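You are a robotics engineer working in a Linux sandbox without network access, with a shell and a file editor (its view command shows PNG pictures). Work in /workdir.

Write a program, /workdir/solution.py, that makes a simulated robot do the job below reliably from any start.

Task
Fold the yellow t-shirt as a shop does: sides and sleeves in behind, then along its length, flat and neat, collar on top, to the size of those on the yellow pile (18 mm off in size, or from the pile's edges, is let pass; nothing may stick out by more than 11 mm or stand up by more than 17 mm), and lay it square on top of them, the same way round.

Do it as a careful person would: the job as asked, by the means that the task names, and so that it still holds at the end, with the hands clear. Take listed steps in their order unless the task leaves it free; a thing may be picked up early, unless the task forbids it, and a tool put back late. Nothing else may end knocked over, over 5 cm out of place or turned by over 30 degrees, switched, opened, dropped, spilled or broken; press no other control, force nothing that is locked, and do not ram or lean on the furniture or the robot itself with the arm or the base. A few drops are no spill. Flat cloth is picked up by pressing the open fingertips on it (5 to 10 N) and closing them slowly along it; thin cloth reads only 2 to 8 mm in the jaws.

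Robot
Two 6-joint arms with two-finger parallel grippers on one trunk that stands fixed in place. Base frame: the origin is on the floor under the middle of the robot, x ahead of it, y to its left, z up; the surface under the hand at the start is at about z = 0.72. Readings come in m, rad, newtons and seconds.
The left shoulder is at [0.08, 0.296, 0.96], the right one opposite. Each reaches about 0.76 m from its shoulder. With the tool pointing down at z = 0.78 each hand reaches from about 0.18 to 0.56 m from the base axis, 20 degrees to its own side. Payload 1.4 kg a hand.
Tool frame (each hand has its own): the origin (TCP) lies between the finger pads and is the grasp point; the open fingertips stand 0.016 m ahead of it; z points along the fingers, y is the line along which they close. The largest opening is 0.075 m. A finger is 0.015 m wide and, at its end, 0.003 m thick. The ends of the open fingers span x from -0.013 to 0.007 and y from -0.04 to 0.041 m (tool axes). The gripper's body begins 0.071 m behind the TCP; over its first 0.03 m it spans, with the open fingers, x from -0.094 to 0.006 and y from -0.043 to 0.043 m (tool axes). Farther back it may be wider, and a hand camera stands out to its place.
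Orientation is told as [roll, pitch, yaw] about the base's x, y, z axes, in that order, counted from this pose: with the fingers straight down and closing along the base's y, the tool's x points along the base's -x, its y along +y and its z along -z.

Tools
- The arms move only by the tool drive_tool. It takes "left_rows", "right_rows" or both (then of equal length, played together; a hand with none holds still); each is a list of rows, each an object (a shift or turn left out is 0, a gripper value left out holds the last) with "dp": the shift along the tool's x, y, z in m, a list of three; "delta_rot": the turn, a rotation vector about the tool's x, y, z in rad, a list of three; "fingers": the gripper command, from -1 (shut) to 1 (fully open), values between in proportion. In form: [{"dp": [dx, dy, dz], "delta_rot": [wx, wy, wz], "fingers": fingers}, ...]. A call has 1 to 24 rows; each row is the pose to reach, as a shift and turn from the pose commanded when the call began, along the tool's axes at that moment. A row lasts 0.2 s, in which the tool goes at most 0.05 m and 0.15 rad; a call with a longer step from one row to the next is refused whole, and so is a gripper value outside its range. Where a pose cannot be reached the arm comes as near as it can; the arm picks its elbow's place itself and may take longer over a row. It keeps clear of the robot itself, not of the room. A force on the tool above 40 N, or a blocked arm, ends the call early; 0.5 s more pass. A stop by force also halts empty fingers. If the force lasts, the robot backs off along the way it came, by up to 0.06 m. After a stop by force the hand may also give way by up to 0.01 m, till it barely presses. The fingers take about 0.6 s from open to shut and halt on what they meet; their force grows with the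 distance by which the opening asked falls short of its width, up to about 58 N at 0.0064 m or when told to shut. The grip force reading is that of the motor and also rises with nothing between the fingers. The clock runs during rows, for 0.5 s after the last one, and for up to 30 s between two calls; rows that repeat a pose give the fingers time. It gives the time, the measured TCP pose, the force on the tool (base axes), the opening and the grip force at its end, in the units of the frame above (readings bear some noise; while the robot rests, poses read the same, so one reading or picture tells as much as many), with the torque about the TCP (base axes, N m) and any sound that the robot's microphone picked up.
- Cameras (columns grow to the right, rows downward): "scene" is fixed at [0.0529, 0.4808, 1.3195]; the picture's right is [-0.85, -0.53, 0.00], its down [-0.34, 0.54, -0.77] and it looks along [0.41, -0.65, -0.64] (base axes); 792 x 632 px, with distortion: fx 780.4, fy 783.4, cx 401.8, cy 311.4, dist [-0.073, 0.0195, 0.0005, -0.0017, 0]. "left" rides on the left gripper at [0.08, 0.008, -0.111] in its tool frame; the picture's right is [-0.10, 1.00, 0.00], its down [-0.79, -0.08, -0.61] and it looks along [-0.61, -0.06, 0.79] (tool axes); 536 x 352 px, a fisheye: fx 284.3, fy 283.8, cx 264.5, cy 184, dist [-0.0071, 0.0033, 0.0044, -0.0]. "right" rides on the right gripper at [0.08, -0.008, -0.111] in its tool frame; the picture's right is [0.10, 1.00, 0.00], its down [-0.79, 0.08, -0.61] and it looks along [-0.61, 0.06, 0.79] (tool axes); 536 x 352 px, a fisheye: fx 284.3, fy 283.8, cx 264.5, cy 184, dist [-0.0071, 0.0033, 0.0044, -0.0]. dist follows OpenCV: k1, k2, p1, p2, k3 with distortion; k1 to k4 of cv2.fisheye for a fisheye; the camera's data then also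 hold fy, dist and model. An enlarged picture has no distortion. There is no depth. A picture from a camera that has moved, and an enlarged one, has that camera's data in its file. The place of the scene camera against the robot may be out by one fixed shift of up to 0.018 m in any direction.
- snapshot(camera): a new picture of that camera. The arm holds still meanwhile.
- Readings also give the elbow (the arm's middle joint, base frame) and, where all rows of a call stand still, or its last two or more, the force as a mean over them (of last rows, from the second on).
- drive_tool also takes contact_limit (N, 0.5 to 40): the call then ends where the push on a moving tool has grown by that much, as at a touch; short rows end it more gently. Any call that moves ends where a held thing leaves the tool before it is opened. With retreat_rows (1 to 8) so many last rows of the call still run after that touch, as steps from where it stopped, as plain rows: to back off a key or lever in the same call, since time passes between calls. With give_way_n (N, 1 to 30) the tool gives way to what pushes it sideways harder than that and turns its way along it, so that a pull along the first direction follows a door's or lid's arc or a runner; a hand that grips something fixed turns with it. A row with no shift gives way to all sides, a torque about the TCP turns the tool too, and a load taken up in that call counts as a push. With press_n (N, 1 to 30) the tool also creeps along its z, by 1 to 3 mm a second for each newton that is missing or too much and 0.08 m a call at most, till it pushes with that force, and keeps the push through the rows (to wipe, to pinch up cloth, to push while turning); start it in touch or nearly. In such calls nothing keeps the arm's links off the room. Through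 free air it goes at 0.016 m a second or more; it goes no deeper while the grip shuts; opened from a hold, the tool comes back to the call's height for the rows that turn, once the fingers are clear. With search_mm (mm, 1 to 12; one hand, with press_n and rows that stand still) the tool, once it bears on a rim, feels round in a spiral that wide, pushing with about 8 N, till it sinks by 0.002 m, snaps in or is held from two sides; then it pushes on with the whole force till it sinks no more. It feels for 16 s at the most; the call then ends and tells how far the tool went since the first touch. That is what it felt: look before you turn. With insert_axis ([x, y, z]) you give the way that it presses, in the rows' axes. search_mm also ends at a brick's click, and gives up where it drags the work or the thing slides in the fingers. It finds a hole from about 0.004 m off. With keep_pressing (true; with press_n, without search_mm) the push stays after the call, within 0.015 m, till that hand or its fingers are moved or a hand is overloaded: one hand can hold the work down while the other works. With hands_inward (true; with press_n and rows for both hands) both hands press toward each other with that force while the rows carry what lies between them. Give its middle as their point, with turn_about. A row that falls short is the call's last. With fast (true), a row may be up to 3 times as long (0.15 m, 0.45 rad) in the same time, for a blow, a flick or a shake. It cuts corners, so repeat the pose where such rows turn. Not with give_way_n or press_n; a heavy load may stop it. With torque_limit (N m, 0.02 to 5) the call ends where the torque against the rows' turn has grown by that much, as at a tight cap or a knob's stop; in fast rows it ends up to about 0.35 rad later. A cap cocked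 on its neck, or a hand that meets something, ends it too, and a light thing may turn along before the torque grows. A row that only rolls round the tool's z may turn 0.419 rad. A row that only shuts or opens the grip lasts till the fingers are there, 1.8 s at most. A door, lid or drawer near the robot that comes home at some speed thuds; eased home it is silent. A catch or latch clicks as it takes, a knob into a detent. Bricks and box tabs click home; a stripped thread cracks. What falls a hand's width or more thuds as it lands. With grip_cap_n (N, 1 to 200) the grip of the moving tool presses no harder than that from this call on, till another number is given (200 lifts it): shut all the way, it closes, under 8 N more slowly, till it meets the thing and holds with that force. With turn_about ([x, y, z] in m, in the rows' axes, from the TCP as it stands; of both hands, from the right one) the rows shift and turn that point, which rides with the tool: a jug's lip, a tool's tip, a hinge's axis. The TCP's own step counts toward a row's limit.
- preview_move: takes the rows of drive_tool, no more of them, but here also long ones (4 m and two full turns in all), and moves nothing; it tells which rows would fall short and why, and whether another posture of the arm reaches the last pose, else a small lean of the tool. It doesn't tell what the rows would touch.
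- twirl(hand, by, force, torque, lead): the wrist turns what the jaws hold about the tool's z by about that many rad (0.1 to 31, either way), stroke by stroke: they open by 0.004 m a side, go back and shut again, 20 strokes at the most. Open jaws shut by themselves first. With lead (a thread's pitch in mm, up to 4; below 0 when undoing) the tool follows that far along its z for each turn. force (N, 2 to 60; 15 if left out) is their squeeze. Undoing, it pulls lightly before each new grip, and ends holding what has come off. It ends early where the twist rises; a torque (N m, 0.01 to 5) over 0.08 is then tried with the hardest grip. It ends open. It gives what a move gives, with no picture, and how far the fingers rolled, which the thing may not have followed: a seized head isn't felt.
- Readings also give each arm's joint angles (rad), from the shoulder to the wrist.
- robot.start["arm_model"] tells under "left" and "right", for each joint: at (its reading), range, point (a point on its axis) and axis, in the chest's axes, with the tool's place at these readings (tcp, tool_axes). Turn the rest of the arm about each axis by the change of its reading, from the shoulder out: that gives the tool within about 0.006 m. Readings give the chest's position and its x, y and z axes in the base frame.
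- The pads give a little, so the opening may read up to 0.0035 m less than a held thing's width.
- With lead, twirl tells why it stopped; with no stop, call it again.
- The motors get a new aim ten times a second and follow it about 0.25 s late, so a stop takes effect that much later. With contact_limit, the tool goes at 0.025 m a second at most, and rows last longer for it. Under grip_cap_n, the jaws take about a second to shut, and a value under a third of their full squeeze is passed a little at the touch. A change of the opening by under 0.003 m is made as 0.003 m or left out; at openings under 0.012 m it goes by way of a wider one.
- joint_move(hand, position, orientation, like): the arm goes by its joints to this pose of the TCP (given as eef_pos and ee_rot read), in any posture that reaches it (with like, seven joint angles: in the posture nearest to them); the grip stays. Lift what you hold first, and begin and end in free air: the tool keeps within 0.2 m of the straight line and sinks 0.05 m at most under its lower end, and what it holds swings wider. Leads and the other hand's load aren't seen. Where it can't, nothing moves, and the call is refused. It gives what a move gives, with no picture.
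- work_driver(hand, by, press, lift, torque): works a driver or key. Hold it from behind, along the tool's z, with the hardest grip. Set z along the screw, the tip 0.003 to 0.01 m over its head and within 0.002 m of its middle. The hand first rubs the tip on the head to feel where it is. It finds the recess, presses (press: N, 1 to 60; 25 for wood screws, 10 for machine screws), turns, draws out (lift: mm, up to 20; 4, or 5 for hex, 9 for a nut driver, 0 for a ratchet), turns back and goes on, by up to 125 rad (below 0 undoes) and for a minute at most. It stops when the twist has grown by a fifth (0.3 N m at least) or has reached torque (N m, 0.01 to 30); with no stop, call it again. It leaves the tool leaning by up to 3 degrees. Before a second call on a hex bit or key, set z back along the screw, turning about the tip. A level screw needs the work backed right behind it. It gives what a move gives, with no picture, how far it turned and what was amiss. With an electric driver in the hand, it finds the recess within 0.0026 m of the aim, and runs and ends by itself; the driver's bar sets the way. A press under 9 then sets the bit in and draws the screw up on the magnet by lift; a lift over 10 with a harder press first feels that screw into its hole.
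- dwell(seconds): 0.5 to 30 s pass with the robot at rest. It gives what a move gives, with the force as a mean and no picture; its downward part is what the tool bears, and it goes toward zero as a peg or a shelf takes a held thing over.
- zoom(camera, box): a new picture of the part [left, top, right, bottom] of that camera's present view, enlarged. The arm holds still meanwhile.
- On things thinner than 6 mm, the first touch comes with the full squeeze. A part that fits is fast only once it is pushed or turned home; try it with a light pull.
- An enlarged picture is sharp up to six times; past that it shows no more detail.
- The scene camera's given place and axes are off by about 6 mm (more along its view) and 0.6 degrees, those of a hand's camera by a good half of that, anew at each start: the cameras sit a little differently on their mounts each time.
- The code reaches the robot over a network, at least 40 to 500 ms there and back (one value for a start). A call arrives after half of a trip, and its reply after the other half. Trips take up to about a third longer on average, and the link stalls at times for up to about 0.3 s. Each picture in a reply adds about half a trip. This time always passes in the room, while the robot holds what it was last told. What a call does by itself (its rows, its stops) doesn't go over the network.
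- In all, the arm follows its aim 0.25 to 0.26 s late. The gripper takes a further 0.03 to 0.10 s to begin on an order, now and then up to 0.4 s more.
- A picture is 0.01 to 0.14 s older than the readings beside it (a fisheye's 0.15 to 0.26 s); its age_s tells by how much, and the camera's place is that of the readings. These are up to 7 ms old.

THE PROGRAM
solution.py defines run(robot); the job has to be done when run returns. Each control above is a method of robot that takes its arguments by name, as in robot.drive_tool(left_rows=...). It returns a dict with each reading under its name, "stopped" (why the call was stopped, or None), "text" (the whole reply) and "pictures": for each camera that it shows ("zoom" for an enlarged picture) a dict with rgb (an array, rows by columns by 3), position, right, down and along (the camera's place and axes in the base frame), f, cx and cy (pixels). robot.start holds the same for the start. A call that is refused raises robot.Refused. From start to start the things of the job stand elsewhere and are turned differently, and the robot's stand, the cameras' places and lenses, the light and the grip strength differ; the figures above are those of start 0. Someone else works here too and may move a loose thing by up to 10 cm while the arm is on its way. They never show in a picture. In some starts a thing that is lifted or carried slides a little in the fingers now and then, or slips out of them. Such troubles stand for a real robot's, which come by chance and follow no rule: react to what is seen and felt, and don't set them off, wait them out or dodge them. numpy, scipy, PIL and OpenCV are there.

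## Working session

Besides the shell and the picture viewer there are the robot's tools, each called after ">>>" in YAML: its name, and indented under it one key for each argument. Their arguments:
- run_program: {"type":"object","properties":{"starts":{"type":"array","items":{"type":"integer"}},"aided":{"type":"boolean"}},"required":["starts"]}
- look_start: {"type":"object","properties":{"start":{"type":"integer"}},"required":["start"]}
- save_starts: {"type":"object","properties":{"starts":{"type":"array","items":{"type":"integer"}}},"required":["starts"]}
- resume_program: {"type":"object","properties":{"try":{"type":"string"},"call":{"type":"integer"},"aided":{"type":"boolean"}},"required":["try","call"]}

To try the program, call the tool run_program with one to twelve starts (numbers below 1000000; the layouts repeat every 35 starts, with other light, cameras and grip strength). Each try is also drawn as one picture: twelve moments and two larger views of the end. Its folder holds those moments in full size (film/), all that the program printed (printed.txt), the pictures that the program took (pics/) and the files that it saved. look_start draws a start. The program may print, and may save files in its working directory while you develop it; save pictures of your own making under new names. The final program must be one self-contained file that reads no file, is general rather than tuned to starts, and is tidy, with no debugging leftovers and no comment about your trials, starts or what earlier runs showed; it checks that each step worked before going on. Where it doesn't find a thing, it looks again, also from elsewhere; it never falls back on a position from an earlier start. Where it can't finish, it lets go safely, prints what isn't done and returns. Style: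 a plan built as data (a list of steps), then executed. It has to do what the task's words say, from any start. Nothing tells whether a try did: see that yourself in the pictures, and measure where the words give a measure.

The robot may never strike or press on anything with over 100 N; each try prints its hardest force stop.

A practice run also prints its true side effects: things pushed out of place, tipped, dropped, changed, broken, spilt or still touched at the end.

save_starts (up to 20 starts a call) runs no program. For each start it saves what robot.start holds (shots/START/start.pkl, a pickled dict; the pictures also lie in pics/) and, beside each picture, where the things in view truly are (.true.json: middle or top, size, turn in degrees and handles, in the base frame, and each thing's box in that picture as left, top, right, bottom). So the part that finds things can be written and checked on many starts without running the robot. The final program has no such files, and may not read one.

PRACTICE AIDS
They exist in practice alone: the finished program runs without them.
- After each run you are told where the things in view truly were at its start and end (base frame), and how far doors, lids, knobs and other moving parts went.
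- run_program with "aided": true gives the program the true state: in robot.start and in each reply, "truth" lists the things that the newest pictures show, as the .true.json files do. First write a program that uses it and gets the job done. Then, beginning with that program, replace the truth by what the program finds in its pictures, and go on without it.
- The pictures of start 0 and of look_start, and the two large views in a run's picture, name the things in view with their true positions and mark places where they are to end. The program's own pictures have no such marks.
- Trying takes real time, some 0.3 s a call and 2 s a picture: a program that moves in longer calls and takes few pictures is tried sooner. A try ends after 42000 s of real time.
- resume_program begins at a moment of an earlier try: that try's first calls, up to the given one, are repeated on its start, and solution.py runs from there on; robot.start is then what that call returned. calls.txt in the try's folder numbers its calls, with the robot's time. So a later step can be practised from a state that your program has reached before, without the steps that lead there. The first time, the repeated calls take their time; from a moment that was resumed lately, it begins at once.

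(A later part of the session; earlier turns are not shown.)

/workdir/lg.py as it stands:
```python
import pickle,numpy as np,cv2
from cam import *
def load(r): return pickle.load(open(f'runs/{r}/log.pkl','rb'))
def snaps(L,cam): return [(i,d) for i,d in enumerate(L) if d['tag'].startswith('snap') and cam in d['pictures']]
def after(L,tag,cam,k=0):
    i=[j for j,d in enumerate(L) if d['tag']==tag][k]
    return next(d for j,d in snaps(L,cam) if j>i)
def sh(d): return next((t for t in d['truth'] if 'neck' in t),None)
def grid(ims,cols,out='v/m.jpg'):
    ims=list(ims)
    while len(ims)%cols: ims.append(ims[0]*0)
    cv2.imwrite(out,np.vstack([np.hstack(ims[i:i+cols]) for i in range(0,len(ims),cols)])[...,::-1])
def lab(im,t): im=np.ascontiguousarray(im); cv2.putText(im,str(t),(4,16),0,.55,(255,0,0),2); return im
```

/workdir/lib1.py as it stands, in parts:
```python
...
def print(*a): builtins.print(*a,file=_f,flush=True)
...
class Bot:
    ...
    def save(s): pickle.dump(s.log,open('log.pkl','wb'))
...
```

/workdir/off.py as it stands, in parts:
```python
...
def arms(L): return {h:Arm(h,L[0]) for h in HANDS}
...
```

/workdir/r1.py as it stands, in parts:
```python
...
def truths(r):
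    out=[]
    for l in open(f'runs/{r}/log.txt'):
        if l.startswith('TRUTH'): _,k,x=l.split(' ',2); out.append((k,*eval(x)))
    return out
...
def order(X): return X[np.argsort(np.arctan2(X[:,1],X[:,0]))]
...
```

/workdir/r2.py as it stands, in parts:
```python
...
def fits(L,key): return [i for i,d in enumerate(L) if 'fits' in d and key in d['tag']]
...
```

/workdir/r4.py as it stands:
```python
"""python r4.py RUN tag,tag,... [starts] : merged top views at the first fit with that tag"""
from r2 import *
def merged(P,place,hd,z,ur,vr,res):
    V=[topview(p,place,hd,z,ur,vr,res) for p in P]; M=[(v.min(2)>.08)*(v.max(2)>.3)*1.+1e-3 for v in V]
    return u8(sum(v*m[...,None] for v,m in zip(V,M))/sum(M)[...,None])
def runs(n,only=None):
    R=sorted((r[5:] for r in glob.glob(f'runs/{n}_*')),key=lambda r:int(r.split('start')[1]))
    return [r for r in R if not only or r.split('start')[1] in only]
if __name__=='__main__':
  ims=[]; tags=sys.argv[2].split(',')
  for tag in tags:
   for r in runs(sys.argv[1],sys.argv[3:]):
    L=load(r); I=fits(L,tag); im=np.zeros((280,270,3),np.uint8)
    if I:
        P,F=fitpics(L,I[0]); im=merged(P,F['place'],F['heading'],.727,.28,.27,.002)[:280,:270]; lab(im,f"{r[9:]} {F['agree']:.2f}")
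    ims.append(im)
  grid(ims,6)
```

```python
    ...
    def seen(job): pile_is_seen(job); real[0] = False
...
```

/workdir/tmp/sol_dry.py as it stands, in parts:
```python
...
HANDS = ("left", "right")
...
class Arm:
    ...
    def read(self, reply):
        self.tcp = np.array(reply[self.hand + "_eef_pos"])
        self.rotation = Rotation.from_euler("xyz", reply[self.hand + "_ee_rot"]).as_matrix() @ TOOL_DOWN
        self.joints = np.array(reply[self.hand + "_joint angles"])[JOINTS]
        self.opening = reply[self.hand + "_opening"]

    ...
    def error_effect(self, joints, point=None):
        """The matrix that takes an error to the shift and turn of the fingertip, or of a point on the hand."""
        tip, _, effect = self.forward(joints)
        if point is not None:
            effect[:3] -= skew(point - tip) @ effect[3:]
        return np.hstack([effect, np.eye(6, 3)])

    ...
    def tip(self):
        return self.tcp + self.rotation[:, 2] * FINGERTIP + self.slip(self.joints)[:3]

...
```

```bash
cd /workdir && python r7.py 030; grep -h TROUBLE runs/030_*/log.txt
```

```text
422 [] jaws [(6.8, 6.8)] []
    strip (-228 -107) ( 240  -91) ( 228  103) (-231   88) own (-235   31) (-233  -39) ( 136   68) ( 146  -51) 0.741
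    laid  (-117  -98) ( 106 -110) (  85  118) (-120   87) own (  95   17   8) (  98  -66   5) (  58   27  11) (  41  -33  15) ( 107    0   3) 0.82 W 186 228 mid -5 3 pile [6, 14] 2
461 [] jaws [(7.1, 6.6)] []
    strip (-226  -87) ( 229 -114) ( 232  101) (-229   97) own (-232   43) (-224  -20) ( 150   29) ( 145  -46) 0.742
    laid  (-125  -86) (  99 -126) ( 104  105) (-118  110) own (  61   50   3) (  74  -40  11) (  75   -9  14) (  29   11   5) ( 116    5   3) 0.825 W 196 231 mid 11 -10 pile [6, 13] 7
500 [] jaws [(7.1, 7.5)] []
    strip (-236  -97) ( 232 -103) ( 234   98) (-222  114) own (-230   52) (-235  -40) ( 137   43) ( 139  -55) 0.739
    laid  (-129 -106) (  96 -133) ( 112   92) (-112   91) own (  72   25   6) (  57  -64   8) (  39    8   5) (  51  -45  22) ( 115  -31   2) 0.819 W 198 225 mid -7 -20 pile [5, 13] 2
537 [] jaws [(7.3, 7.0)] []
    strip (-235 -102) ( 232 -101) ( 233   98) (-224  110) own (-232   49) (-236  -45) ( 129   36) ( 140  -54) 0.74
    laid  (-130 -108) (  98 -126) ( 112   87) (-108   91) own (  71   32  20) (  85  -58   7) (  32  -13   9) (  56  -44  26) ( 113  -34   2) 0.821 W 199 213 mid -8 -19 pile [3, 12] 0
574 [] jaws [(7.3, 6.6)] []
    strip (-232 -102) ( 240  -94) ( 232  100) (-230  105) own (-235   47) (-232  -35) ( 138   60) ( 140  -58) 0.739
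    laid  (-128  -99) (  98 -121) ( 115   82) (-109   91) own (  96   38   9) (  81  -33  18) (  39  -19   5) (  46  -49  31) ( 110  -24   2) 0.819 W 191 203 mid -3 -19 pile [3, 10] -11
610 [] jaws [(6.5, 4.8)] []
    strip (-227  -95) ( 230 -111) ( 236   93) (-228  109) own (-234   49) (-227  -19) ( 146   31) ( 139  -54) 0.742
    laid  (-112  -98) ( 108 -114) ( 108  103) (-116  102) own (  73   38  10) (  86  -38   5) (  49    0  12) (  42  -18  27) ( 117   -4   1) 0.822 W 201 218 mid 2 -5 pile [3, 8] -7
648 [] jaws [(7.0, 6.7)] ['the right hand does not get where it should', 'the pile is not back in its place']
    strip (-214  -45) ( 237 -109) ( 242   78) (-216  102) own (-217   39) (-199   26) ( 145   22) ( 149  -69) 0.753
    laid  ( -67 -109) ( 155  -86) ( 101  135) (-118   69) own (  77   62   4) (  79  -24   9) (  82    2   1) (  90  -24  17) ( 135   31 -22) 0.82 W 179 221 mid -19 24 pile [17, 24] -16
686 [] jaws [(6.4, 8.0)] []
    strip (-236 -102) ( 228 -113) ( 236  103) (-225  109) own (-230   47) (-236  -45) ( 146   36) ( 148  -50) 0.742
    laid  (-117 -109) (  94 -125) ( 105  101) (-127  102) own (  61   56  14) (  79  -41  21) (  45    0   6) (  56   34  13) ( 106   -5   2) 0.821 W 211 227 mid -3 -11 pile [6, 13] 7
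724 [] jaws [(7.7, 7.5)] []
    strip (-230  -93) ( 246  -84) ( 229  102) (-233   83) own (-235   22) (-226  -35) ( 123   63) ( 145  -53) 0.744
    laid  (-108  -95) ( 129 -104) ( 103  113) (-109   79) own ( 114   48   7) (  88  -38  17) (  60    6   7) (  81  -18  25) ( 122  -10  -4) 0.813 W 174 217 mid -8 4 pile [4, 10] -10
760 [] jaws [(6.4, 4.9)] []
    strip (-227  -97) ( 244  -76) ( 231   92) (-228   97) own (-235   35) (-228  -23) ( 135   43) ( 147  -58) 0.744
    laid  (-109  -99) ( 111  -88) (  98  121) (-123   80) own (  61   52  19) (  61  -30  13) (  41   -6  22) (  63  -24  23) ( 117   12   2) 0.823 W 180 210 mid -9 16 pile [3, 9] -6
801 [] jaws [(7.6, 5.1)] []
    strip (-220 -103) ( 239  -98) ( 233  100) (-230  102) own (-232   50) (-223  -35) ( 135   39) ( 138  -47) 0.742
    laid  (-124  -95) (  94 -136) (  99  115) (-116  104) own (  96   81   8) (  68 -136 -60) (  88  -45   1) (  55  -15  12) ( 119  -11   2) 0.819 W 200 251 mid 4 -10 pile [4, 9] -4
837 [] jaws [(6.9, 6.2)] []
    strip (-235  -88) ( 228 -110) ( 236   93) (-227  112) own (-235   52) (-229  -20) ( 147   35) ( 141  -56) 0.739
    laid  (-114 -111) ( 115 -121) ( 111  101) (-120   93) own (  74   53  14) (  73  -44  15) (  66    8  15) (  57  -26  26) ( 123   -8  -1) 0.816 W 204 222 mid -9 -9 pile [3, 10] -15
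TROUBLE the right hand does not get where it should
TROUBLE the pile is not back in its place
```

View /workdir/v/m.jpg

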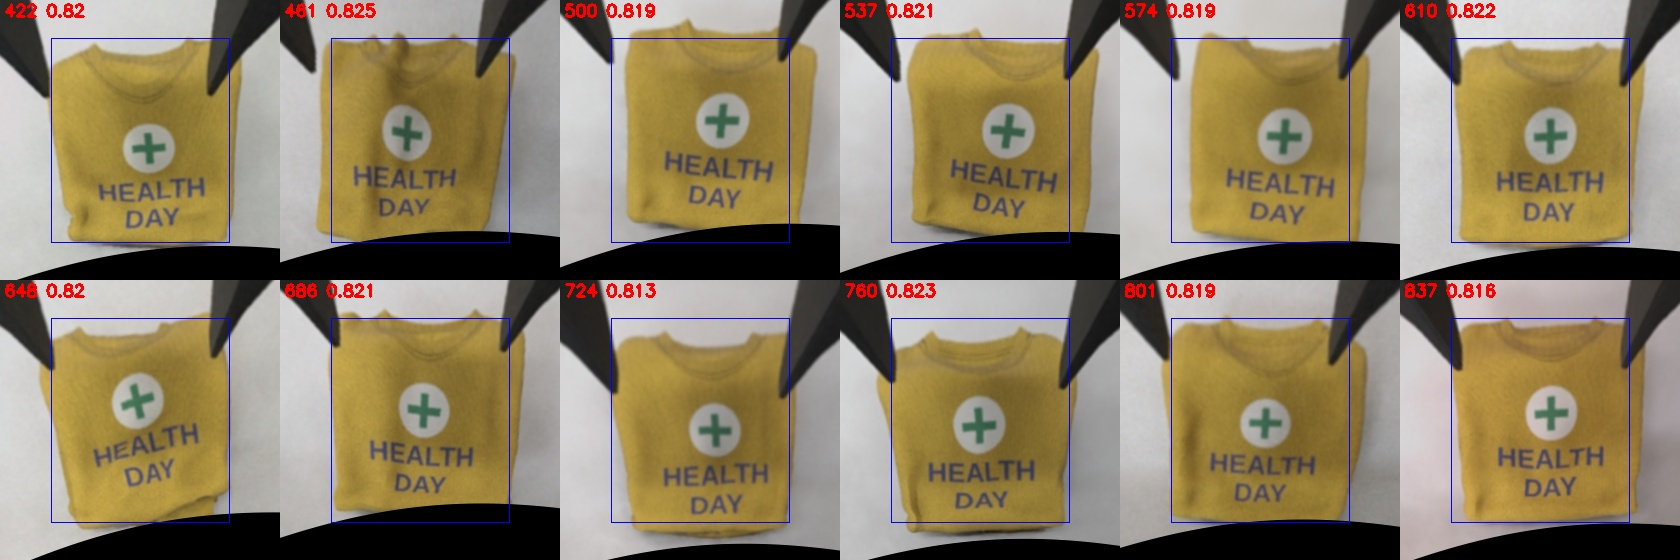

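```bash
cd /workdir && grep -v "^TRUTH" runs/030_start648/log.txt | cut -c1-190 | sed -n 20,175p
```

```text
      l [0.5622 0.2108 0.7264] off [0.  1.2 0.4] F [-6.7, 1.0, 1.3] 0.0499
      r [ 0.3022 -0.055   0.7285] off [0.9 1.8 2.5] F [-1.8, -2.9, 7.1] 0.0499
15 turn_shirt/turn/slide/press 4 t=24.0 real=200 
      l [0.5622 0.2105 0.7219] off [-0.   0.8 -4.1] F [-5.1, 0.7, 5.9] 0.0499
      r [ 0.3021 -0.0549  0.7285] off [0.8 1.9 2.5] F [-1.2, -1.4, 7.1] 0.0499
16 turn_shirt/turn/slide/follow 13 t=27.5 real=366 
      l [0.4256 0.2307 0.7225] off [ 7.7 -0.7  0.6] F [4.8, 0.1, 6.6] 0.0499
      r [ 0.4863 -0.1357  0.7264] off [-16.7  -1.   -2. ] F [-7.0, -1.6, 5.6] 0.0499
17 turn_shirt/turn/slide/move/follow 5 t=29.4 real=412 
      l [0.4202 0.2295 0.7881] off [-5.4 -1.1 -4.5] F [-0.5, 0.1, -1.0] 0.0499
      r [ 0.4986 -0.1354  0.791 ] off [12.4  0.3 -5.5] F [-2.8, -1.9, 0.4] 0.0499
18 side_is_in_reach/find_shirt/find/move/follow 12 t=32.7 real=420 
      l [0.2993 0.218  0.9652] off [-0.7  0.4  0.2] F [-0.2, 0.6, -2.2] 0.0749
      r [ 0.28   -0.1234  0.9635] off [-0.  -1.  -1.5] F [3.2, 2.1, 1.3] 0.0749
  FIT 20 SHIRT [0.4948 0.038 ] 49.1 [  4 -12   1   5   6   9 -12  -7 -10   5  15  -4  -5   3] 174 0.98 cpu 0.03
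22 fold_sides/move/follow 16 t=38.4 real=440 
      l [0.5497 0.2637 0.8077] off [-0.3 -0.3  1.7] F [-4.5, -0.1, -0.5] 0.0749
      r [ 0.2787 -0.0586  0.8078] off [-0.9  0.   1.8] F [-1.0, -2.5, 0.4] 0.0749
  FIT 24 SHIRT [0.48   0.0485] 48.2 [  0 -14   6   6   5   7 -14  -6  -7   7  11  -4   0   4] 112 0.92 cpu 0.02
25 fold_sides/move/follow 4 t=41.2 real=451 
      l [0.5434 0.2777 0.7567] off [2.2 0.4 0.7] F [-5.0, -0.1, 1.1] 0.0749
      r [ 0.2635 -0.0465  0.7562] off [1.1 0.9 0.2] F [1.0, 2.1, -1.0] 0.0749
  FIT 27 SHIRT [0.4813 0.0497] 48.0 [ -3 -15   8   7   6   6 -13  -5  -9   8  12  -3   0   3] 78 0.96 cpu 0.02
28 fold_sides/pinch/pinch/press/move/follow 4 t=43.9 real=477 
      l [0.5444 0.2787 0.7268] off [-0.2 -0.1  0.8] F [-1.2, 0.6, -0.2] 0.035
      r [ 0.2615 -0.0482  0.7263] off [-0.8 -1.3  0.3] F [-1.7, -0.6, -0.1] 0.035
29 fold_sides/pinch/pinch/press 4 t=45.5 real=552 
      l [0.5443 0.2771 0.7231] off [-0.4 -1.6 -2.9] F [1.6, 1.3, 8.7] 0.035
      r [ 0.2613 -0.0481  0.724 ] off [-1.  -1.2 -2. ] F [-0.9, 0.1, 8.4] 0.035
30 fold_sides/pinch/pinch 2 t=47.4 real=678 
      l [0.5433 0.2756 0.7231] off [-1.3 -3.1 -2.9] F [2.9, 1.3, 8.9] 0.0029
      r [ 0.2599 -0.0484  0.7239] off [-2.4 -1.5 -2.1] F [0.3, 2.0, 7.8] 0.0034
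31 fold_sides/carry/follow 4 t=49.0 real=777 
      l [0.5495 0.2744 0.7898] off [ -0.5   0.1 -10.2] F [-1.3, -0.6, -1.0] 0.0029
      r [ 0.2814 -0.0577  0.7954] off [ 0.4  0.9 -4.6] F [1.5, 2.4, -2.3] 0.0034
32 fold_sides/carry/follow 16 t=53.1 real=937 
      l [0.4125 0.2461 1.1386] off [-3.7  2.4 -1.4] F [-1.3, -0.2, -2.3] 0.0029
      r [ 0.3941 -0.1818  1.1547] off [ 0.3  1.9 -1.3] F [-0.7, 0.3, -1.9] 0.0031
33 fold_sides/carry/follow 12 t=56.3 real=1073 
      l [0.6095 0.2343 0.9359] off [3.5 0.5 5.9] F [-4.8, -0.7, -1.0] 0.0029
      r [ 0.585  -0.1942  0.9519] off [ 1.4 -0.5  5.9] F [-4.8, -2.7, -1.4] 0.0031
34 fold_sides/carry/follow 12 t=59.6 real=1253 
      l [0.3907 0.2419 0.7334] off [ 2.5 -2.8 -0.6] F [0.1, 0.9, 1.8] 0.0029
      r [ 0.3551 -0.1841  0.7358] off [ 5.3 -1.3  1.8] F [1.4, 0.8, -0.5] 0.0031
35 fold_sides/release/follow 5 t=61.5 real=1364 
      l [0.3682 0.2441 0.7976] off [-2.5  2.2 -0.8] F [0.0, -0.2, -3.1] 0.03
      r [ 0.3317 -0.1849  0.7977] off [-3.4 -0.9 -3.1] F [1.9, 2.0, -1.9] 0.0302
36 sides_are_in/find_shirt/find/move/follow 24 t=67.2 real=1378 
      l [0.301  0.1938 0.9668] off [ 1.  -2.3  1.8] F [-1.6, 0.3, -1.2] 0.0749
      r [ 0.2812 -0.1437  0.9648] off [ 1.2  0.2 -0.2] F [-0.5, 0.0, -0.6] 0.0749
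  FIT 38 STRIP [0.455  0.0212] 86.2 [-1  2 -5  0  3 -4 -1  5 -2  0  3 -1  2 -1] 150 0.94 cpu 0.02
40 turn_strip/turn/slide/move/follow 14 t=72.7 real=1398 
      l [0.4047 0.1428 0.8022] off [-0.3  1.4 -0.8] F [-4.0, 1.6, 0.9] 0.0749
      r [ 0.5058 -0.0902  0.8035] off [-2.4 -0.9  0.5] F [-7.4, -2.0, -1.0] 0.0749
41 turn_strip/turn/slide/press/move/follow 5 t=74.5 real=1436 
      l [0.4042 0.1409 0.7347] off [-0.8 -0.4  1.7] F [1.7, -0.5, 0.0] 0.0749
      r [ 0.5086 -0.0889  0.7344] off [0.3 0.3 1.4] F [0.6, -0.1, 1.4] 0.0749
42 turn_strip/turn/slide/press 4 t=76.1 real=1572 
      l [0.4038 0.1409 0.7262] off [-1.2 -0.5 -6.8] F [-0.9, 0.7, 1.4] 0.0749
      r [ 0.5091 -0.0888  0.7284] off [ 0.9  0.4 -4.6] F [-4.9, -1.4, 6.0] 0.0749
43 turn_strip/turn/slide/follow 20 t=81.0 real=1916 
      l [0.5547 0.1754 0.723 ] off [-4.8 -1.3 -3.2] F [5.2, -2.4, 6.6] 0.0749
      r [0.332  0.0689 0.7342] off [ 1.9 -1.3  5.8] F [3.1, 1.2, 6.6] 0.0746
44 turn_strip/turn/slide/move/follow 5 t=82.9 real=1961 
      l [0.5566 0.1753 0.786 ] off [ 2.  -0.1 -7. ] F [5.1, -0.5, -1.1] 0.0749
      r [0.3313 0.0684 0.7979] off [-0.7 -0.5 -6.3] F [1.8, 2.7, -1.1] 0.0749
45 strip_is_ahead/find_shirt/find/move/follow 17 t=87.3 real=1969 
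      l [0.3018 0.2953 0.967 ] off [1.8 0.3 2. ] F [1.4, -0.4, 1.2] 0.0749
      r [ 0.2798 -0.0983  0.9657] off [-0.2  1.7  0.7] F [-0.5, 0.1, -1.1] 0.0749
  FIT 47 STRIP [0.451  0.1023] -0.2 [ -6 -13   2  -8   0  -2  -3   6  -1   0  14  20  -6  -4] 153 0.92 cpu 0.03
49 fetch_pile/find_pile/find/move/follow 14 t=92.6 real=1984 
      r [ 0.2494 -0.4072  0.9631] off [-1.5 -0.3  0.1] F [-3.0, 0.2, -0.7] 0.0749
  FIT 50 PILE [ 0.302  -0.4102] -6.4 [] 57 1.0 cpu 0.01
51 fetch_pile/move/follow 6 t=95.1 real=1991 
      r [ 0.283  -0.408   0.8696] off [ 0.9 -0.1  1.6] F [-0.6, -0.2, 1.3] 0.0749
  FIT 52 PILE [ 0.3081 -0.4096] -6.4 [] 50 0.98 cpu 0.01
53 fetch_pile/slide/move/follow 3 t=97.2 real=1998 
      r [ 0.3017 -0.4108  0.8471] off [-0.3 -0.6 -0.9] F [-0.8, 0.5, -0.3] 0.0749
54 fetch_pile/slide/press/move/follow 5 t=99.0 real=2003 
      r [ 0.3031 -0.4099  0.7796] off [1.1 0.3 1.6] F [2.0, -1.0, -1.1] 0.0749
55 fetch_pile/slide/press 4 t=100.7 real=2015 
      r [ 0.3029 -0.4094  0.7764] off [ 0.9  0.8 -1.6] F [-0.8, -0.4, 8.7] 0.0746
56 fetch_pile/slide/follow 14 t=104.5 real=2048 
      r [ 0.3667 -0.2087  0.7781] off [-12.6  -8.9   1.7] F [2.6, -1.8, 11.8] 0.0744
57 fetch_pile/slide/move/follow 5 t=106.4 real=2063 
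      r [ 0.3761 -0.2046  0.8424] off [ 9.4  4.1 -5.7] F [3.2, 1.1, 0.0] 0.0749
58 pile_is_near/find_pile/find/move/follow 7 t=108.7 real=2070 
      r [ 0.3267 -0.1996  0.9635] off [0.6 0.  0.5] F [0.5, 0.3, -2.2] 0.0749
  FIT 59 PILE [ 0.3651 -0.212 ] -11.1 [] 51 1.0 cpu 0.01
61 fold_onto_pile/move/follow 21 t=114.9 real=2091 
      l [ 0.357  -0.1275  0.9062] off [ 1.1  1.2 -1.8] F [0.9, -1.2, 0.8] 0.0499
      r [ 0.3216 -0.295   0.9074] off [-1.6  0.6 -0.6] F [-2.1, 0.0, 0.8] 0.0499
  FIT 63 PILE [ 0.3846 -0.2042] -11.4 [] 94 0.94 cpu 0.02
64 fold_onto_pile/move/follow 14 t=119.6 real=2108 
      l [0.4362 0.1888 0.8634] off [ 0.8 -1.5  0.4] F [0.0, 0.0, 1.3] 0.0499
      r [0.433  0.0212 0.8637] off [-1.1  1.   0.7] F [5.1, 3.8, 0.4] 0.0499
  FIT 66 STRIP [0.442  0.1138] -0.4 [ -6 -11   3  -7  -3  -3  -3   6   2  -1  15  20  -8  -4] 185 0.96 cpu 0.03
67 fold_onto_pile/move/follow 6 t=122.8 real=2121 
      l [0.4261 0.185  0.7744] off [0.9 0.2 1.4] F [-0.1, 0.1, 0.1] 0.0499
      r [0.4243 0.048  0.7733] off [ 0.8 -1.8  0.3] F [-1.3, -1.1, 0.5] 0.0499
68 fold_onto_pile/pinch/pinch/press/move/follow 4 t=124.4 real=2152 
      l [0.4251 0.1842 0.7329] off [-0.1 -0.6 -0.1] F [-0.1, -0.1, 1.7] 0.0499
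      r [0.424  0.051  0.7382] off [0.6 1.2 5.2] F [-2.0, -3.0, 10.4] 0.0499
70 fold_onto_pile/pinch/pinch/press 4 t=126.6 real=2271 
      l [0.4248 0.1833 0.7231] off [-0.4 -1.5 -9.9] F [-3.9, 1.5, 17.2] 0.0499
      r [0.4236 0.051  0.7373] off [0.2 1.2 4.3] F [-0.7, -3.5, 14.3] 0.0499
72 fold_onto_pile/pinch/pinch 2 t=133.7 real=2936 
      l [0.4275 0.1798 0.7236] off [ 2.4 -5.  -9.4] F [0.2, 1.0, 12.9] 0.007
      r [0.4265 0.0563 0.7378] off [3.  6.5 4.8] F [-2.3, -2.9, 13.5] 0.0067
74 fold_onto_pile/carry/carry/follow 4 t=135.9 real=3146 
      l [0.4219 0.1859 0.7959] off [-3.3  1.1 -7.1] F [0.8, 0.1, -2.1] 0.0067
      r [0.4213 0.0451 0.7921] off [ -2.2  -4.7 -10.9] F [2.9, 2.0, -1.8] 0.0067
76 fold_onto_pile/carry/carry/follow 22 t=141.6 real=3550 
      l [ 0.5244 -0.165   1.0688] off [-2.   4.   0.8] F [-6.4, 5.1, -4.7] 0.0062
      r [ 0.496  -0.3003  1.0656] off [-3.7  1.  -2.4] F [-2.3, 2.1, -1.8] 0.0065
78 fold_onto_pile/carry/carry/follow 10 t=145.0 real=3795 
      l [ 0.3971 -0.1426  0.904 ] off [ 3.1 -0.3  1. ] F [2.5, -1.6, -0.3] 0.0062
      r [ 0.369  -0.2755  0.9019] off [ 1.7 -0.9 -1.1] F [-1.1, 1.2, -1.6] 0.0065
80 fold_onto_pile/carry/carry/follow 10 t=148.5 real=3988 
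      l [ 0.2891 -0.1235  0.7981] off [ 2.8 -3.   4.1] F [1.6, -1.0, 0.7] 0.006
      r [ 0.2823 -0.256   0.8074] off [22.8 -3.2 13.4] F [-3.2, -1.3, 11.8] 0.0067
82 fold_onto_pile/release/follow 5 t=151.1 real=4114 
      l [ 0.2725 -0.1212  0.8598] off [-4.8 -0.  -3.3] F [0.4, 0.5, -2.3] 0.0401
      r [ 0.2567 -0.253   0.8604] off [-13.8   0.7 -12. ] F [0.4, -0.1, -1.1] 0.0396
83 fold_onto_pile/move/follow 22 t=156.4 real=4131 
      l [0.3189 0.3005 0.9601] off [-1.1  0.5  0.1] F [-2.3, 0.3, -1.3] 0.0749
      r [ 0.3073 -0.2679  0.9795] off [-1.1 -0.7 -0.5] F [-3.1, -0.1, -1.3] 0.0746
84 side_view/shirt_is_on_pile/find_pile/find/move/follow 7 t=158.6 real=4136 
      r [ 0.3201 -0.2076  0.9938] off [0.2 0.7 0.8] F [-2.3, -0.3, -0.8] 0.0746
  FIT 85 ON_PILE [ 0.3783 -0.2104] -8.3 [ -4  -1  -8   7  -5 -10  -1   3  19   0] 52 0.84 cpu 0.01
87 side_view/move/follow 21 t=164.6 real=4150 
      l [0.3959 0.0122 0.8012] off [-0.9  1.   1.2] F [-1.8, 0.6, 1.0] 0.0749
89 side_view/move/follow 21 t=170.1 real=4161 
      l [0.3225 0.2998 0.9582] off [ 2.5 -0.2 -1.8] F [0.4, -0.4, 0.3] 0.0749
91 return_pile/move/follow 3 t=172.0 real=4168 
      l [0.3202 0.3004 0.9599] off [ 0.2  0.4 -0.1] F [0.0, -0.6, -1.2] 0.0749
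92 return_pile/push_pile/move/follow 22 t=177.3 real=4177 
      r [ 0.444  -0.049   0.8665] off [17.5 16.8 -3.5] F [-0.1, -1.0, -1.4] 0.0746
  ORI right return_pile/push_pile/move/follow/<genexpr>/_aims 11 [ 4.400e-01 -5.000e-02  8.600e-01  8.624e+01 -1.500e+01  0.000e+00]
93 return_pile/push_pile/move/follow 7 t=179.6 real=4181 
      r [ 0.3974 -0.0918  0.7365] off [-29.  -26.    3.5] F [1.3, 1.6, -2.3] 0.0746
94 return_pile/push_pile/move/follow 2 t=180.8 real=4192 
      r [ 0.3699 -0.115   0.7409] off [-56.5 -49.3   7.9] F [3.6, 3.8, -3.3] 0.0746
TROUBLE the right hand does not get where it should
95 let_go/release/follow 6 t=182.9 real=4233 
      l [0.3211 0.2997 1.025 ] off [ 0.8 -0.6 -0. ] F [-1.6, 0.1, -2.7] 0.0401
      r [ 0.3694 -0.1164  0.8065] off [-0.5 -1.4  0.6] F [-0.2, -0.4, -1.2] 0.0396
96 return_pile/move/follow 5 t=184.7 real=4265 
      l [0.3179 0.3022 0.9605] off [-2.1  2.2  0.5] F [0.0, -0.5, 0.8] 0.0401
97 return_pile/find_pile/find/move/follow 22 t=190.0 real=4319 
      r [ 0.3445 -0.2039  0.9927] off [-0.   0.8 -0.3] F [0.0, -0.1, -0.1] 0.0746
  FIT 98 ON_PILE [ 0.3592 -0.2264] -4.5 [  2   1  -5   9  -1  -5   1   5   3 -10] 40 1.0 cpu 0.01
99 return_pile/push_pile/move/follow 22 t=195.8 real=4330 
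      r [ 0.3985 -0.0795  0.8726] off [ 0.7 -0.6  2.6] F [1.3, 0.9, 0.8] 0.0746
100 return_pile/push_pile/move/follow 7 t=198.1 real=4335 
      r [ 0.3982 -0.0796  0.7341] off [ 0.4 -0.7 -0.9] F [-3.9, -4.1, 1.9] 0.0746
```

```bash
cd /workdir && python r4.py 030 sides_are_in,strip_is_ahead
```

```text
(no output)
```

View /workdir/v/m.jpg

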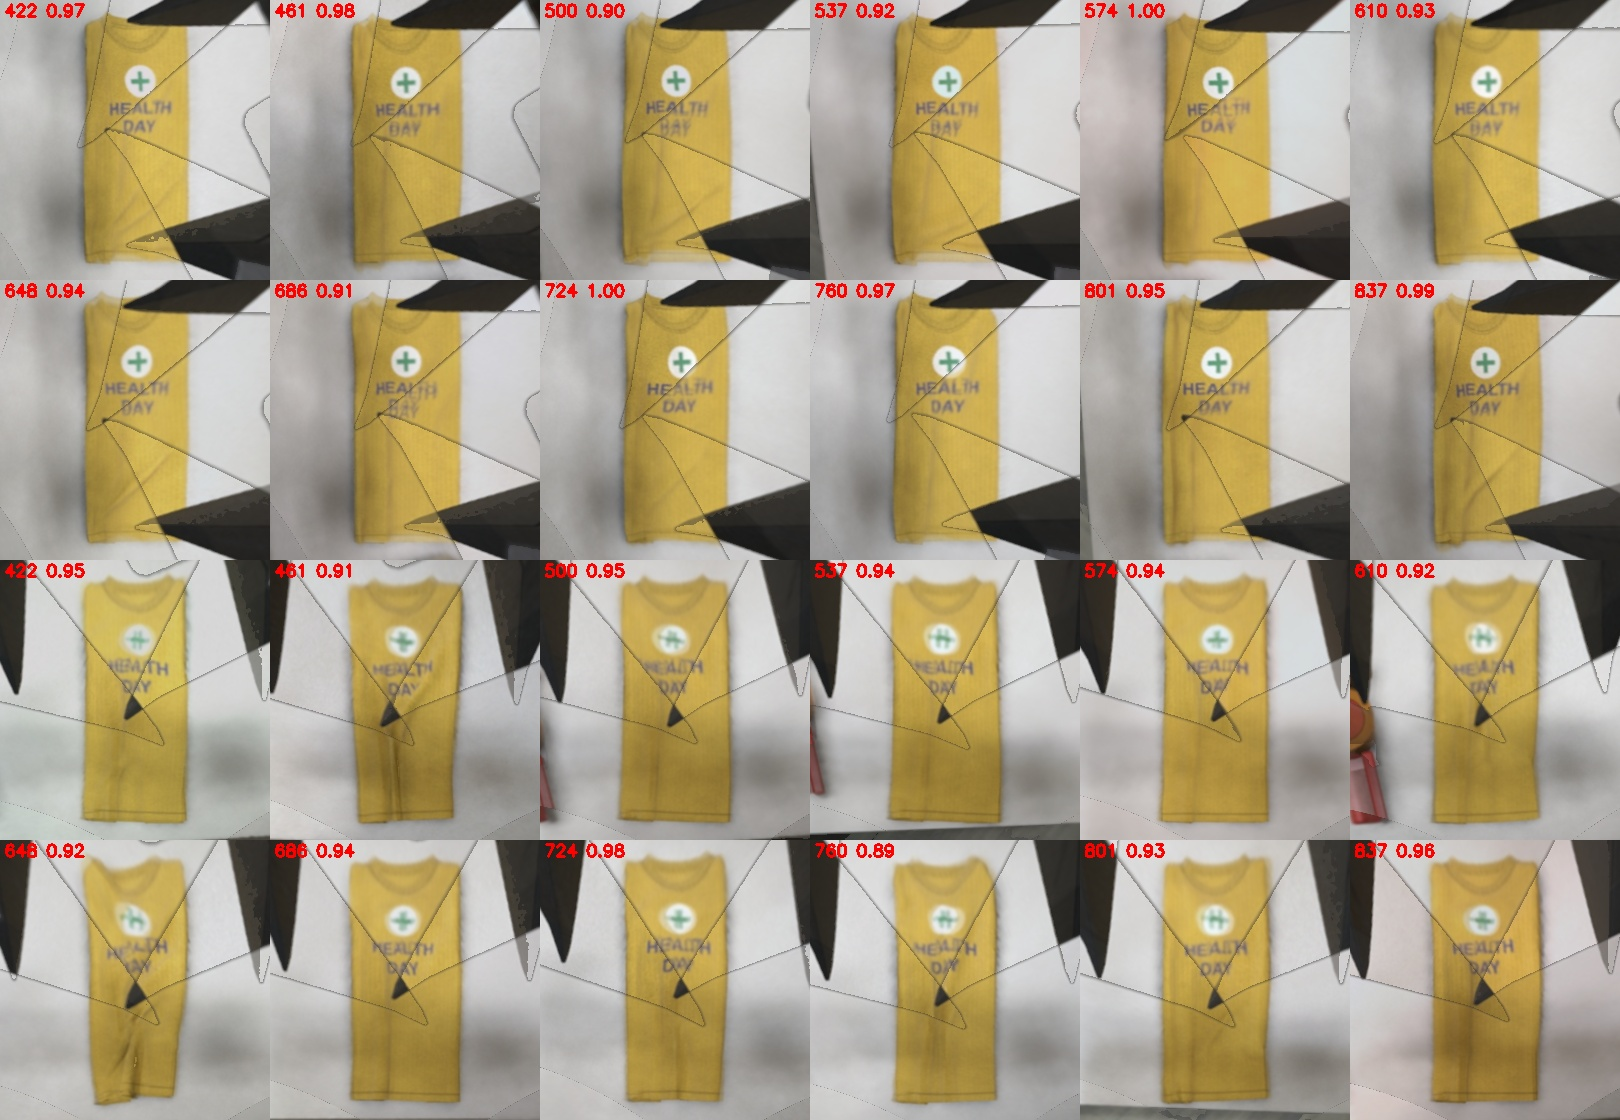

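```bash
cd /workdir && sed -i 's/^exec(.*$/exec("".join(open(f"\/workdir\/src\/{f}.py").read() for f in("a_geom","b_vision","c_shapes")))/' off.py && cat > r17.py <<'EOF'
"""roll of the hanging strip against the hands' predicted height difference"""
from r4 import *
rows=[]
for n in sys.argv[1:]:
  for r in runs(n):
    L=load(r); A=arms(L); T=[x for x in truths(r) if x[0]=='fold_onto_pile']
    if not T or 'TROUBLE the' in open(f'runs/{r}/log.txt').read().split('TRUTH fold_onto_pile')[0]: continue
    k,t,pl=T[0]; o,h=np.array(pl[-1][0][:2]),pl[-1][1]; C=order(loc(t['corners'],o,h))*1e3; own=loc(t['own_corners']+[t['neck']],o,h)*1e3
    I=fits(L,'fold_onto_pile'); Ep=dict(L[I[0]]['fits'][-1]['errors']); Es=dict(L[I[1]]['fits'][-1]['errors'])
    E0={hh:np.mean([e for g,e in L[fits(L,'survey')[0]]['fits'][-1]['errors'] if g==hh],0) for hh in HANDS}
    P=next(d for d in L if d['tag']=='fold_onto_pile/pinch/pinch'); car=[d for d in L if d['tag']=='fold_onto_pile/carry/carry/follow']
    def z(d,E):
        out=[]
        for hh in HANDS:
            a=A[hh]; a.read(d); out.append([a.tip()[2],(a.error_effect(a.joints)@E[hh])[2]])
        return (np.array(out[1])-np.array(out[0]))*1e3
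    zp,zs=z(P,Es); zh,zv=z(car[1],Ep); _,z0=z(car[1],E0); _,zvs=z(car[1],Es)
    ph=L[I[0]]['fits'][-1]['heading']-h
    row=[(C[2,1]+C[1,1])/2,(C[3,1]+C[0,1])/2,(own[0,1]+own[1,1])/2,own[4,1],C[0,0]-C[3,0],C[1,0]-C[2,0],zp,zs,zh,zv,zvs,z0,ph]
    rows.append(row); print(r[:3],r[9:].rjust(4),' '.join('%6.1f'%x for x in row))
print('         should   fold    hem   neck  skewF  skewS touch  vis@p  read@h  vis@h  visS@h vis0@h pileh')
R=np.array(rows); np.save('tmp/roll.npy',R); np.set_printoptions(precision=2); print(R.mean(0)); print(R.std(0)); print(np.corrcoef(R.T)[:6].round(2)); print('touch vs vis',np.corrcoef(R[:,6],R[:,7])[0,1],np.std(R[:,6]+R[:,7]))
EOF
python r17.py 027 028 030
```

```text
027    3    1.0    9.9  -11.0   15.3    9.7   19.2   11.8  -11.4    7.5   -9.8  -28.8  -24.4   -0.4
027    4    0.1    8.7   -4.2    0.5   -0.5    7.3    2.3   -0.1    0.6   -0.1   -5.8   -9.9   -0.5
027    5  -20.9    5.0  -18.3  -15.2  -11.7  -13.2   -4.5    0.7    1.8   12.4    1.9    0.1   -0.2
027    7   -1.0    5.0    2.6  -14.4  -15.8    6.6   -1.6    2.4    1.5    9.6   -2.8   -0.0    0.2
027    8   -0.5   -2.2   12.3    5.4    5.7    0.0   -2.3    0.8    0.1    8.3   -1.8    0.0    0.1
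027    9  -14.1    0.3   10.0  -22.7  -16.1  -12.5   -0.8   -3.7    8.5   12.7    2.0   -0.1   -1.2
027   13   -5.3    0.9  -18.5  -23.2   -3.5    6.0   -3.2    0.8    9.5   15.0    1.7    8.7   -0.1
027   16  -21.0    4.2   -3.0  -46.6  -32.4  -28.6  -11.8    6.6    3.3   16.0    6.0   15.8    2.2
027   26   -0.6   -7.5    0.2  -20.2   -2.1   10.9    7.0   -5.8    6.6   18.1    7.3    6.3   -0.1
027   30    3.3   -3.7   28.9   -4.1    3.7    1.2   -1.8    1.8    3.0   11.2   -1.6    3.1   -0.8
027   34   -5.0   -5.4    7.3    6.0    5.4   -0.6    4.5   -3.6   -0.7   -2.7  -13.9  -15.2   -0.5
028    3    6.7    3.7   23.5   13.7   16.7   25.2   10.6   -9.3    6.7  -13.3  -27.7  -24.4    0.2
028    4    0.4   -2.6   11.5    0.9    8.4    6.4    2.2   -1.1   -0.9    2.7   -4.7   -8.9   -0.6
028    5    4.9  -10.2    9.7  -24.8    0.4   17.1   -3.3   -2.0   -4.6   16.3    5.6    4.9    0.2
028    7   -6.9   -0.0   -6.0   -5.0    1.1    2.7   -0.6    0.9    1.3    9.3   -4.5   -0.5    0.4
028    8    8.7   -8.4  -12.0    4.0    6.7   10.7   -0.4    2.8   -2.1    7.9   -0.4   -0.7   -0.0
028    9   -9.7    0.2    5.4  -24.3  -20.2  -12.0   -0.0   -3.1    2.8   12.8   -0.7   -2.0   -0.9
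028   13   -7.5   -4.4  -14.8  -20.1  -14.8    5.3   -3.8   -1.2    3.2   12.9    0.4    7.4    0.6
028   16    5.4   -8.1  -28.0  -19.1   -3.0   11.3   -6.9    1.7   -4.8   17.1    7.7   15.5    2.9
028   26    5.6   -6.8   29.2  -19.1   -1.4   14.1    3.5   -1.2   -3.0   18.0   10.1    7.1   -1.8
028   29  -14.8   -8.3  -11.6  -16.9  -13.3  -18.3   -4.2   -1.3    4.9    4.8   -8.0   -8.4    0.7
028   30   -3.5    1.5  -10.5   -9.0  -10.0    0.0   -1.1   -0.3    0.3   12.2   -2.1    3.9   -0.8
028   34   -8.9    4.9    3.5    0.9   -5.5   -7.7    3.6   -1.8   -1.2   -3.3  -15.8  -16.9   -1.4
030  422    3.7   -5.9  -24.4   -0.7    2.5   21.0    0.6   -0.1   -0.6    7.7   -5.5   -1.6    0.7
030  461  -10.5   12.0    5.2    5.8   -7.0   -5.2    5.9   -0.0   -3.9   -6.0  -16.8  -17.5   -1.2
030  500  -20.7   -7.3  -19.3  -31.1  -16.9  -15.9   -2.9   -1.1   -2.3   16.2    4.6   11.1    0.7
030  537  -19.5   -8.5  -13.0  -35.0  -21.0  -14.0   -2.7   -0.9   -4.8   18.9    6.0   13.2    0.5
030  574  -19.4   -3.8    2.1  -24.3  -18.9  -16.4   -0.6    1.1   -1.6   24.4    7.6   15.3   -0.4
030  610   -5.3    2.0   -0.2   -4.7    3.5    0.6    4.7   -2.6   -1.6   -3.2   -9.1  -10.4   -1.4
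030  648   24.4  -19.9   19.0   31.6   51.5   54.2   14.2  -13.1   -3.3  -23.9  -33.1  -36.3    4.6
030  686  -11.8   -3.6    7.5   -6.0   10.3  -10.8    1.4    0.7    2.1    0.5  -15.7  -13.5   -0.9
030  724    4.8   -8.0    5.2  -10.8    1.3   25.2    0.9   -3.2   -1.3   15.5    4.0    6.9   -1.8
030  760   16.6   -9.7   11.0   12.3   13.9   13.1    6.7  -15.6   -2.3   -5.2  -15.6  -17.2   -2.5
030  801  -10.8    4.1  -27.3  -11.7   -8.1   -4.4    0.8   -5.9    4.5    9.5   -5.8   -2.7   -1.7
030  837  -10.0   -9.1    4.3   -8.4    6.1    3.7    5.4   -6.7    1.1    0.1  -12.9   -5.8    0.4
         should   fold    hem   neck  skewF  skewS touch  vis@p  read@h  vis@h  visS@h vis0@h pileh
[-4.05 -2.32 -0.68 -9.17 -2.15  2.92  0.96 -2.14  0.86  6.94 -4.81 -2.78 -0.14]
[10.51  6.7  14.68 15.79 14.42 15.61  5.21  4.54  3.79 10.43 10.69 12.29  1.34]
[[ 1.   -0.38  0.38  0.67  0.79  0.9   0.53 -0.48 -0.21 -0.45 -0.37 -0.43  0.12]
 [-0.38  1.   -0.14 -0.   -0.38 -0.37 -0.04  0.24  0.38 -0.09 -0.13 -0.11 -0.38]
 [ 0.38 -0.14  1.    0.33  0.4   0.26  0.43 -0.25 -0.07 -0.31 -0.25 -0.36 -0.21]
 [ 0.67 -0.    0.33  1.    0.85  0.65  0.77 -0.56 -0.08 -0.86 -0.82 -0.86 -0.02]
 [ 0.79 -0.38  0.4   0.85  1.    0.81  0.73 -0.6  -0.14 -0.74 -0.68 -0.72  0.2 ]
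 [ 0.9  -0.37  0.26  0.65  0.81  1.    0.62 -0.55 -0.14 -0.47 -0.42 -0.45  0.24]]
touch vs vis -0.7951372526858128 3.1856062057776255
```

```bash
cd /workdir && cat > r18.py <<'EOF'
"""touch heights against the heights that vision predicts"""
from r4 import *
import collections
D=collections.defaultdict(list)
for n in sys.argv[1:]:
  for r in runs(n):
    L=load(r); A=arms(L); E={}; E0=None; seen=set()
    for i,d in enumerate(L):
        for F in d.get('fits',[]):
            if E0 is None: E0={hh:np.mean([e for g,e in F['errors'] if g==hh],0) for hh in HANDS}
            E.update(dict(F['errors']))
        t=d['tag']
        if t.endswith('/press') and t not in seen and 'args' in d:
            seen.add(t)
            for hh in HANDS:
                if hh+'_rows' in d['args']:
                    a=A[hh]; a.read(d); M=a.error_effect(a.joints); z=a.tip()[2]
                    D[t.split('/')[0],hh].append(np.array([z-.72,(M@E[hh])[2],(M@E0[hh])[2]])*1e3)
for k,v in D.items():
    v=np.array(v); print(k,len(v),'read %.1f±%.1f'%(v[:,0].mean(),v[:,0].std()),'| +local %.1f±%.1f'%((v[:,0]+v[:,1]).mean(),(v[:,0]+v[:,1]).std()),'| +survey %.1f±%.1f'%((v[:,0]+v[:,2]).mean(),(v[:,0]+v[:,2]).std()),'slope %.2f'%np.polyfit(v[:,1],v[:,0],1)[0])
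EOF
python r18.py 027 028 030; python - <<'EOF'
import numpy as np
np.set_printoptions(precision=2,suppress=True,linewidth=160)
R=np.load('/workdir/tmp/roll.npy'); names='should fold hem neck skewF skewS touch vis@p read@h vis@h visS@h vis0@h pileh'.split()
R=np.delete(R,29,0)
for cols in [(9,),(8,9),(6,8,9),(6,7,8,9),(6,7,8,9,12)]:
    X=np.c_[R[:,cols],np.ones(len(R))]; print([names[c] for c in cols])
    for y in range(6):
        b=np.linalg.lstsq(X,R[:,y],rcond=None)[0]; print('   ',names[y].ljust(7),b,'sd %.1f -> %.1f'%(R[:,y].std(),(R[:,y]-X@b).std()))
EOF
```

```text
('turn_shirt', 'left') 36 read 3.2±2.2 | +local 10.6±3.7 | +survey 11.2±3.7 slope -0.19
('turn_shirt', 'right') 36 read 2.8±1.5 | +local 6.2±3.4 | +survey 7.1±3.2 slope -0.20
('fold_sides', 'left') 36 read 2.0±1.3 | +local 3.4±2.3 | +survey 8.6±2.8 slope -0.28
('fold_sides', 'right') 36 read 3.1±1.4 | +local 8.0±3.7 | +survey 7.5±3.4 slope -0.10
('turn_strip', 'left') 36 read 6.2±1.0 | +local 10.6±2.8 | +survey 12.1±2.4 slope -0.17
('turn_strip', 'right') 36 read 5.8±1.4 | +local 9.5±4.6 | +survey 11.3±4.1 slope -0.04
('fetch_pile', 'right') 36 read 56.2±0.5 | +local 62.9±3.9 | +survey 60.7±3.5 slope -0.02
('fold_onto_pile', 'left') 36 read 5.7±3.1 | +local 9.9±1.9 | +survey 11.3±2.4 slope -0.76
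('fold_onto_pile', 'right') 36 read 7.1±3.8 | +local 9.3±3.0 | +survey 12.6±3.7 slope -0.64
['vis@h']
    should  [-0.3  -2.56] sd 9.4 -> 9.0
    fold    [-0.27  0.35] sd 6.1 -> 5.5
    hem     [-0.37  1.65] sd 14.5 -> 14.1
    neck    [-1.29 -0.28] sd 14.4 -> 8.3
    skewF   [-0.77  2.27] sd 11.3 -> 8.8
    skewS   [-0.38  4.37] sd 13.1 -> 12.6
['read@h', 'vis@h']
    should  [-0.44 -0.32 -1.95] sd 9.4 -> 8.9
    fold    [ 0.47 -0.25 -0.31] sd 6.1 -> 5.2
    hem     [-0.22 -0.38  1.96] sd 14.5 -> 14.1
    neck    [-0.41 -1.31  0.28] sd 14.4 -> 8.1
    skewF   [-0.31 -0.78  2.7 ] sd 11.3 -> 8.8
    skewS   [-0.26 -0.39  4.73] sd 13.1 -> 12.6
['touch', 'read@h', 'vis@h']
    should  [ 0.83 -0.48 -0.02 -4.75] sd 9.4 -> 8.4
    fold    [-0.25  0.48 -0.34  0.54] sd 6.1 -> 5.2
    hem     [ 1.26 -0.28  0.07 -2.25] sd 14.5 -> 13.4
    neck    [ 0.91 -0.45 -0.98 -2.77] sd 14.4 -> 7.5
    skewF   [ 1.06 -0.36 -0.4  -0.86] sd 11.3 -> 8.0
    skewS   [ 1.76 -0.35  0.24 -1.16] sd 13.1 -> 11.1
['touch', 'vis@p', 'read@h', 'vis@h']
    should  [ 0.56 -0.42 -0.53 -0.02 -5.26] sd 9.4 -> 8.4
    fold    [ 0.3   0.83  0.59 -0.33  1.56] sd 6.1 -> 4.6
    hem     [ 1.76  0.77 -0.18  0.08 -1.32] sd 14.5 -> 13.2
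    neck    [ 1.22  0.46 -0.39 -0.97 -2.21] sd 14.4 -> 7.4
    skewF   [ 1.04 -0.04 -0.37 -0.4  -0.91] sd 11.3 -> 8.0
    skewS   [ 1.53 -0.34 -0.39  0.24 -1.57] sd 13.1 -> 11.0
['touch', 'vis@p', 'read@h', 'vis@h', 'pileh']
    should  [ 0.59 -0.42 -0.54 -0.02  0.24 -5.26] sd 9.4 -> 8.4
    fold    [ 0.14  0.87  0.62 -0.36 -1.17  1.58] sd 6.1 -> 4.5
    hem     [ 1.08  0.93 -0.08 -0.03 -5.   -1.24] sd 14.5 -> 12.5
    neck    [ 1.04  0.51 -0.36 -1.   -1.34 -2.19] sd 14.4 -> 7.3
    skewF   [ 1.1  -0.05 -0.38 -0.39  0.47 -0.92] sd 11.3 -> 8.0
    skewS   [ 1.94 -0.43 -0.45  0.31  2.94 -1.62] sd 13.1 -> 10.7
```

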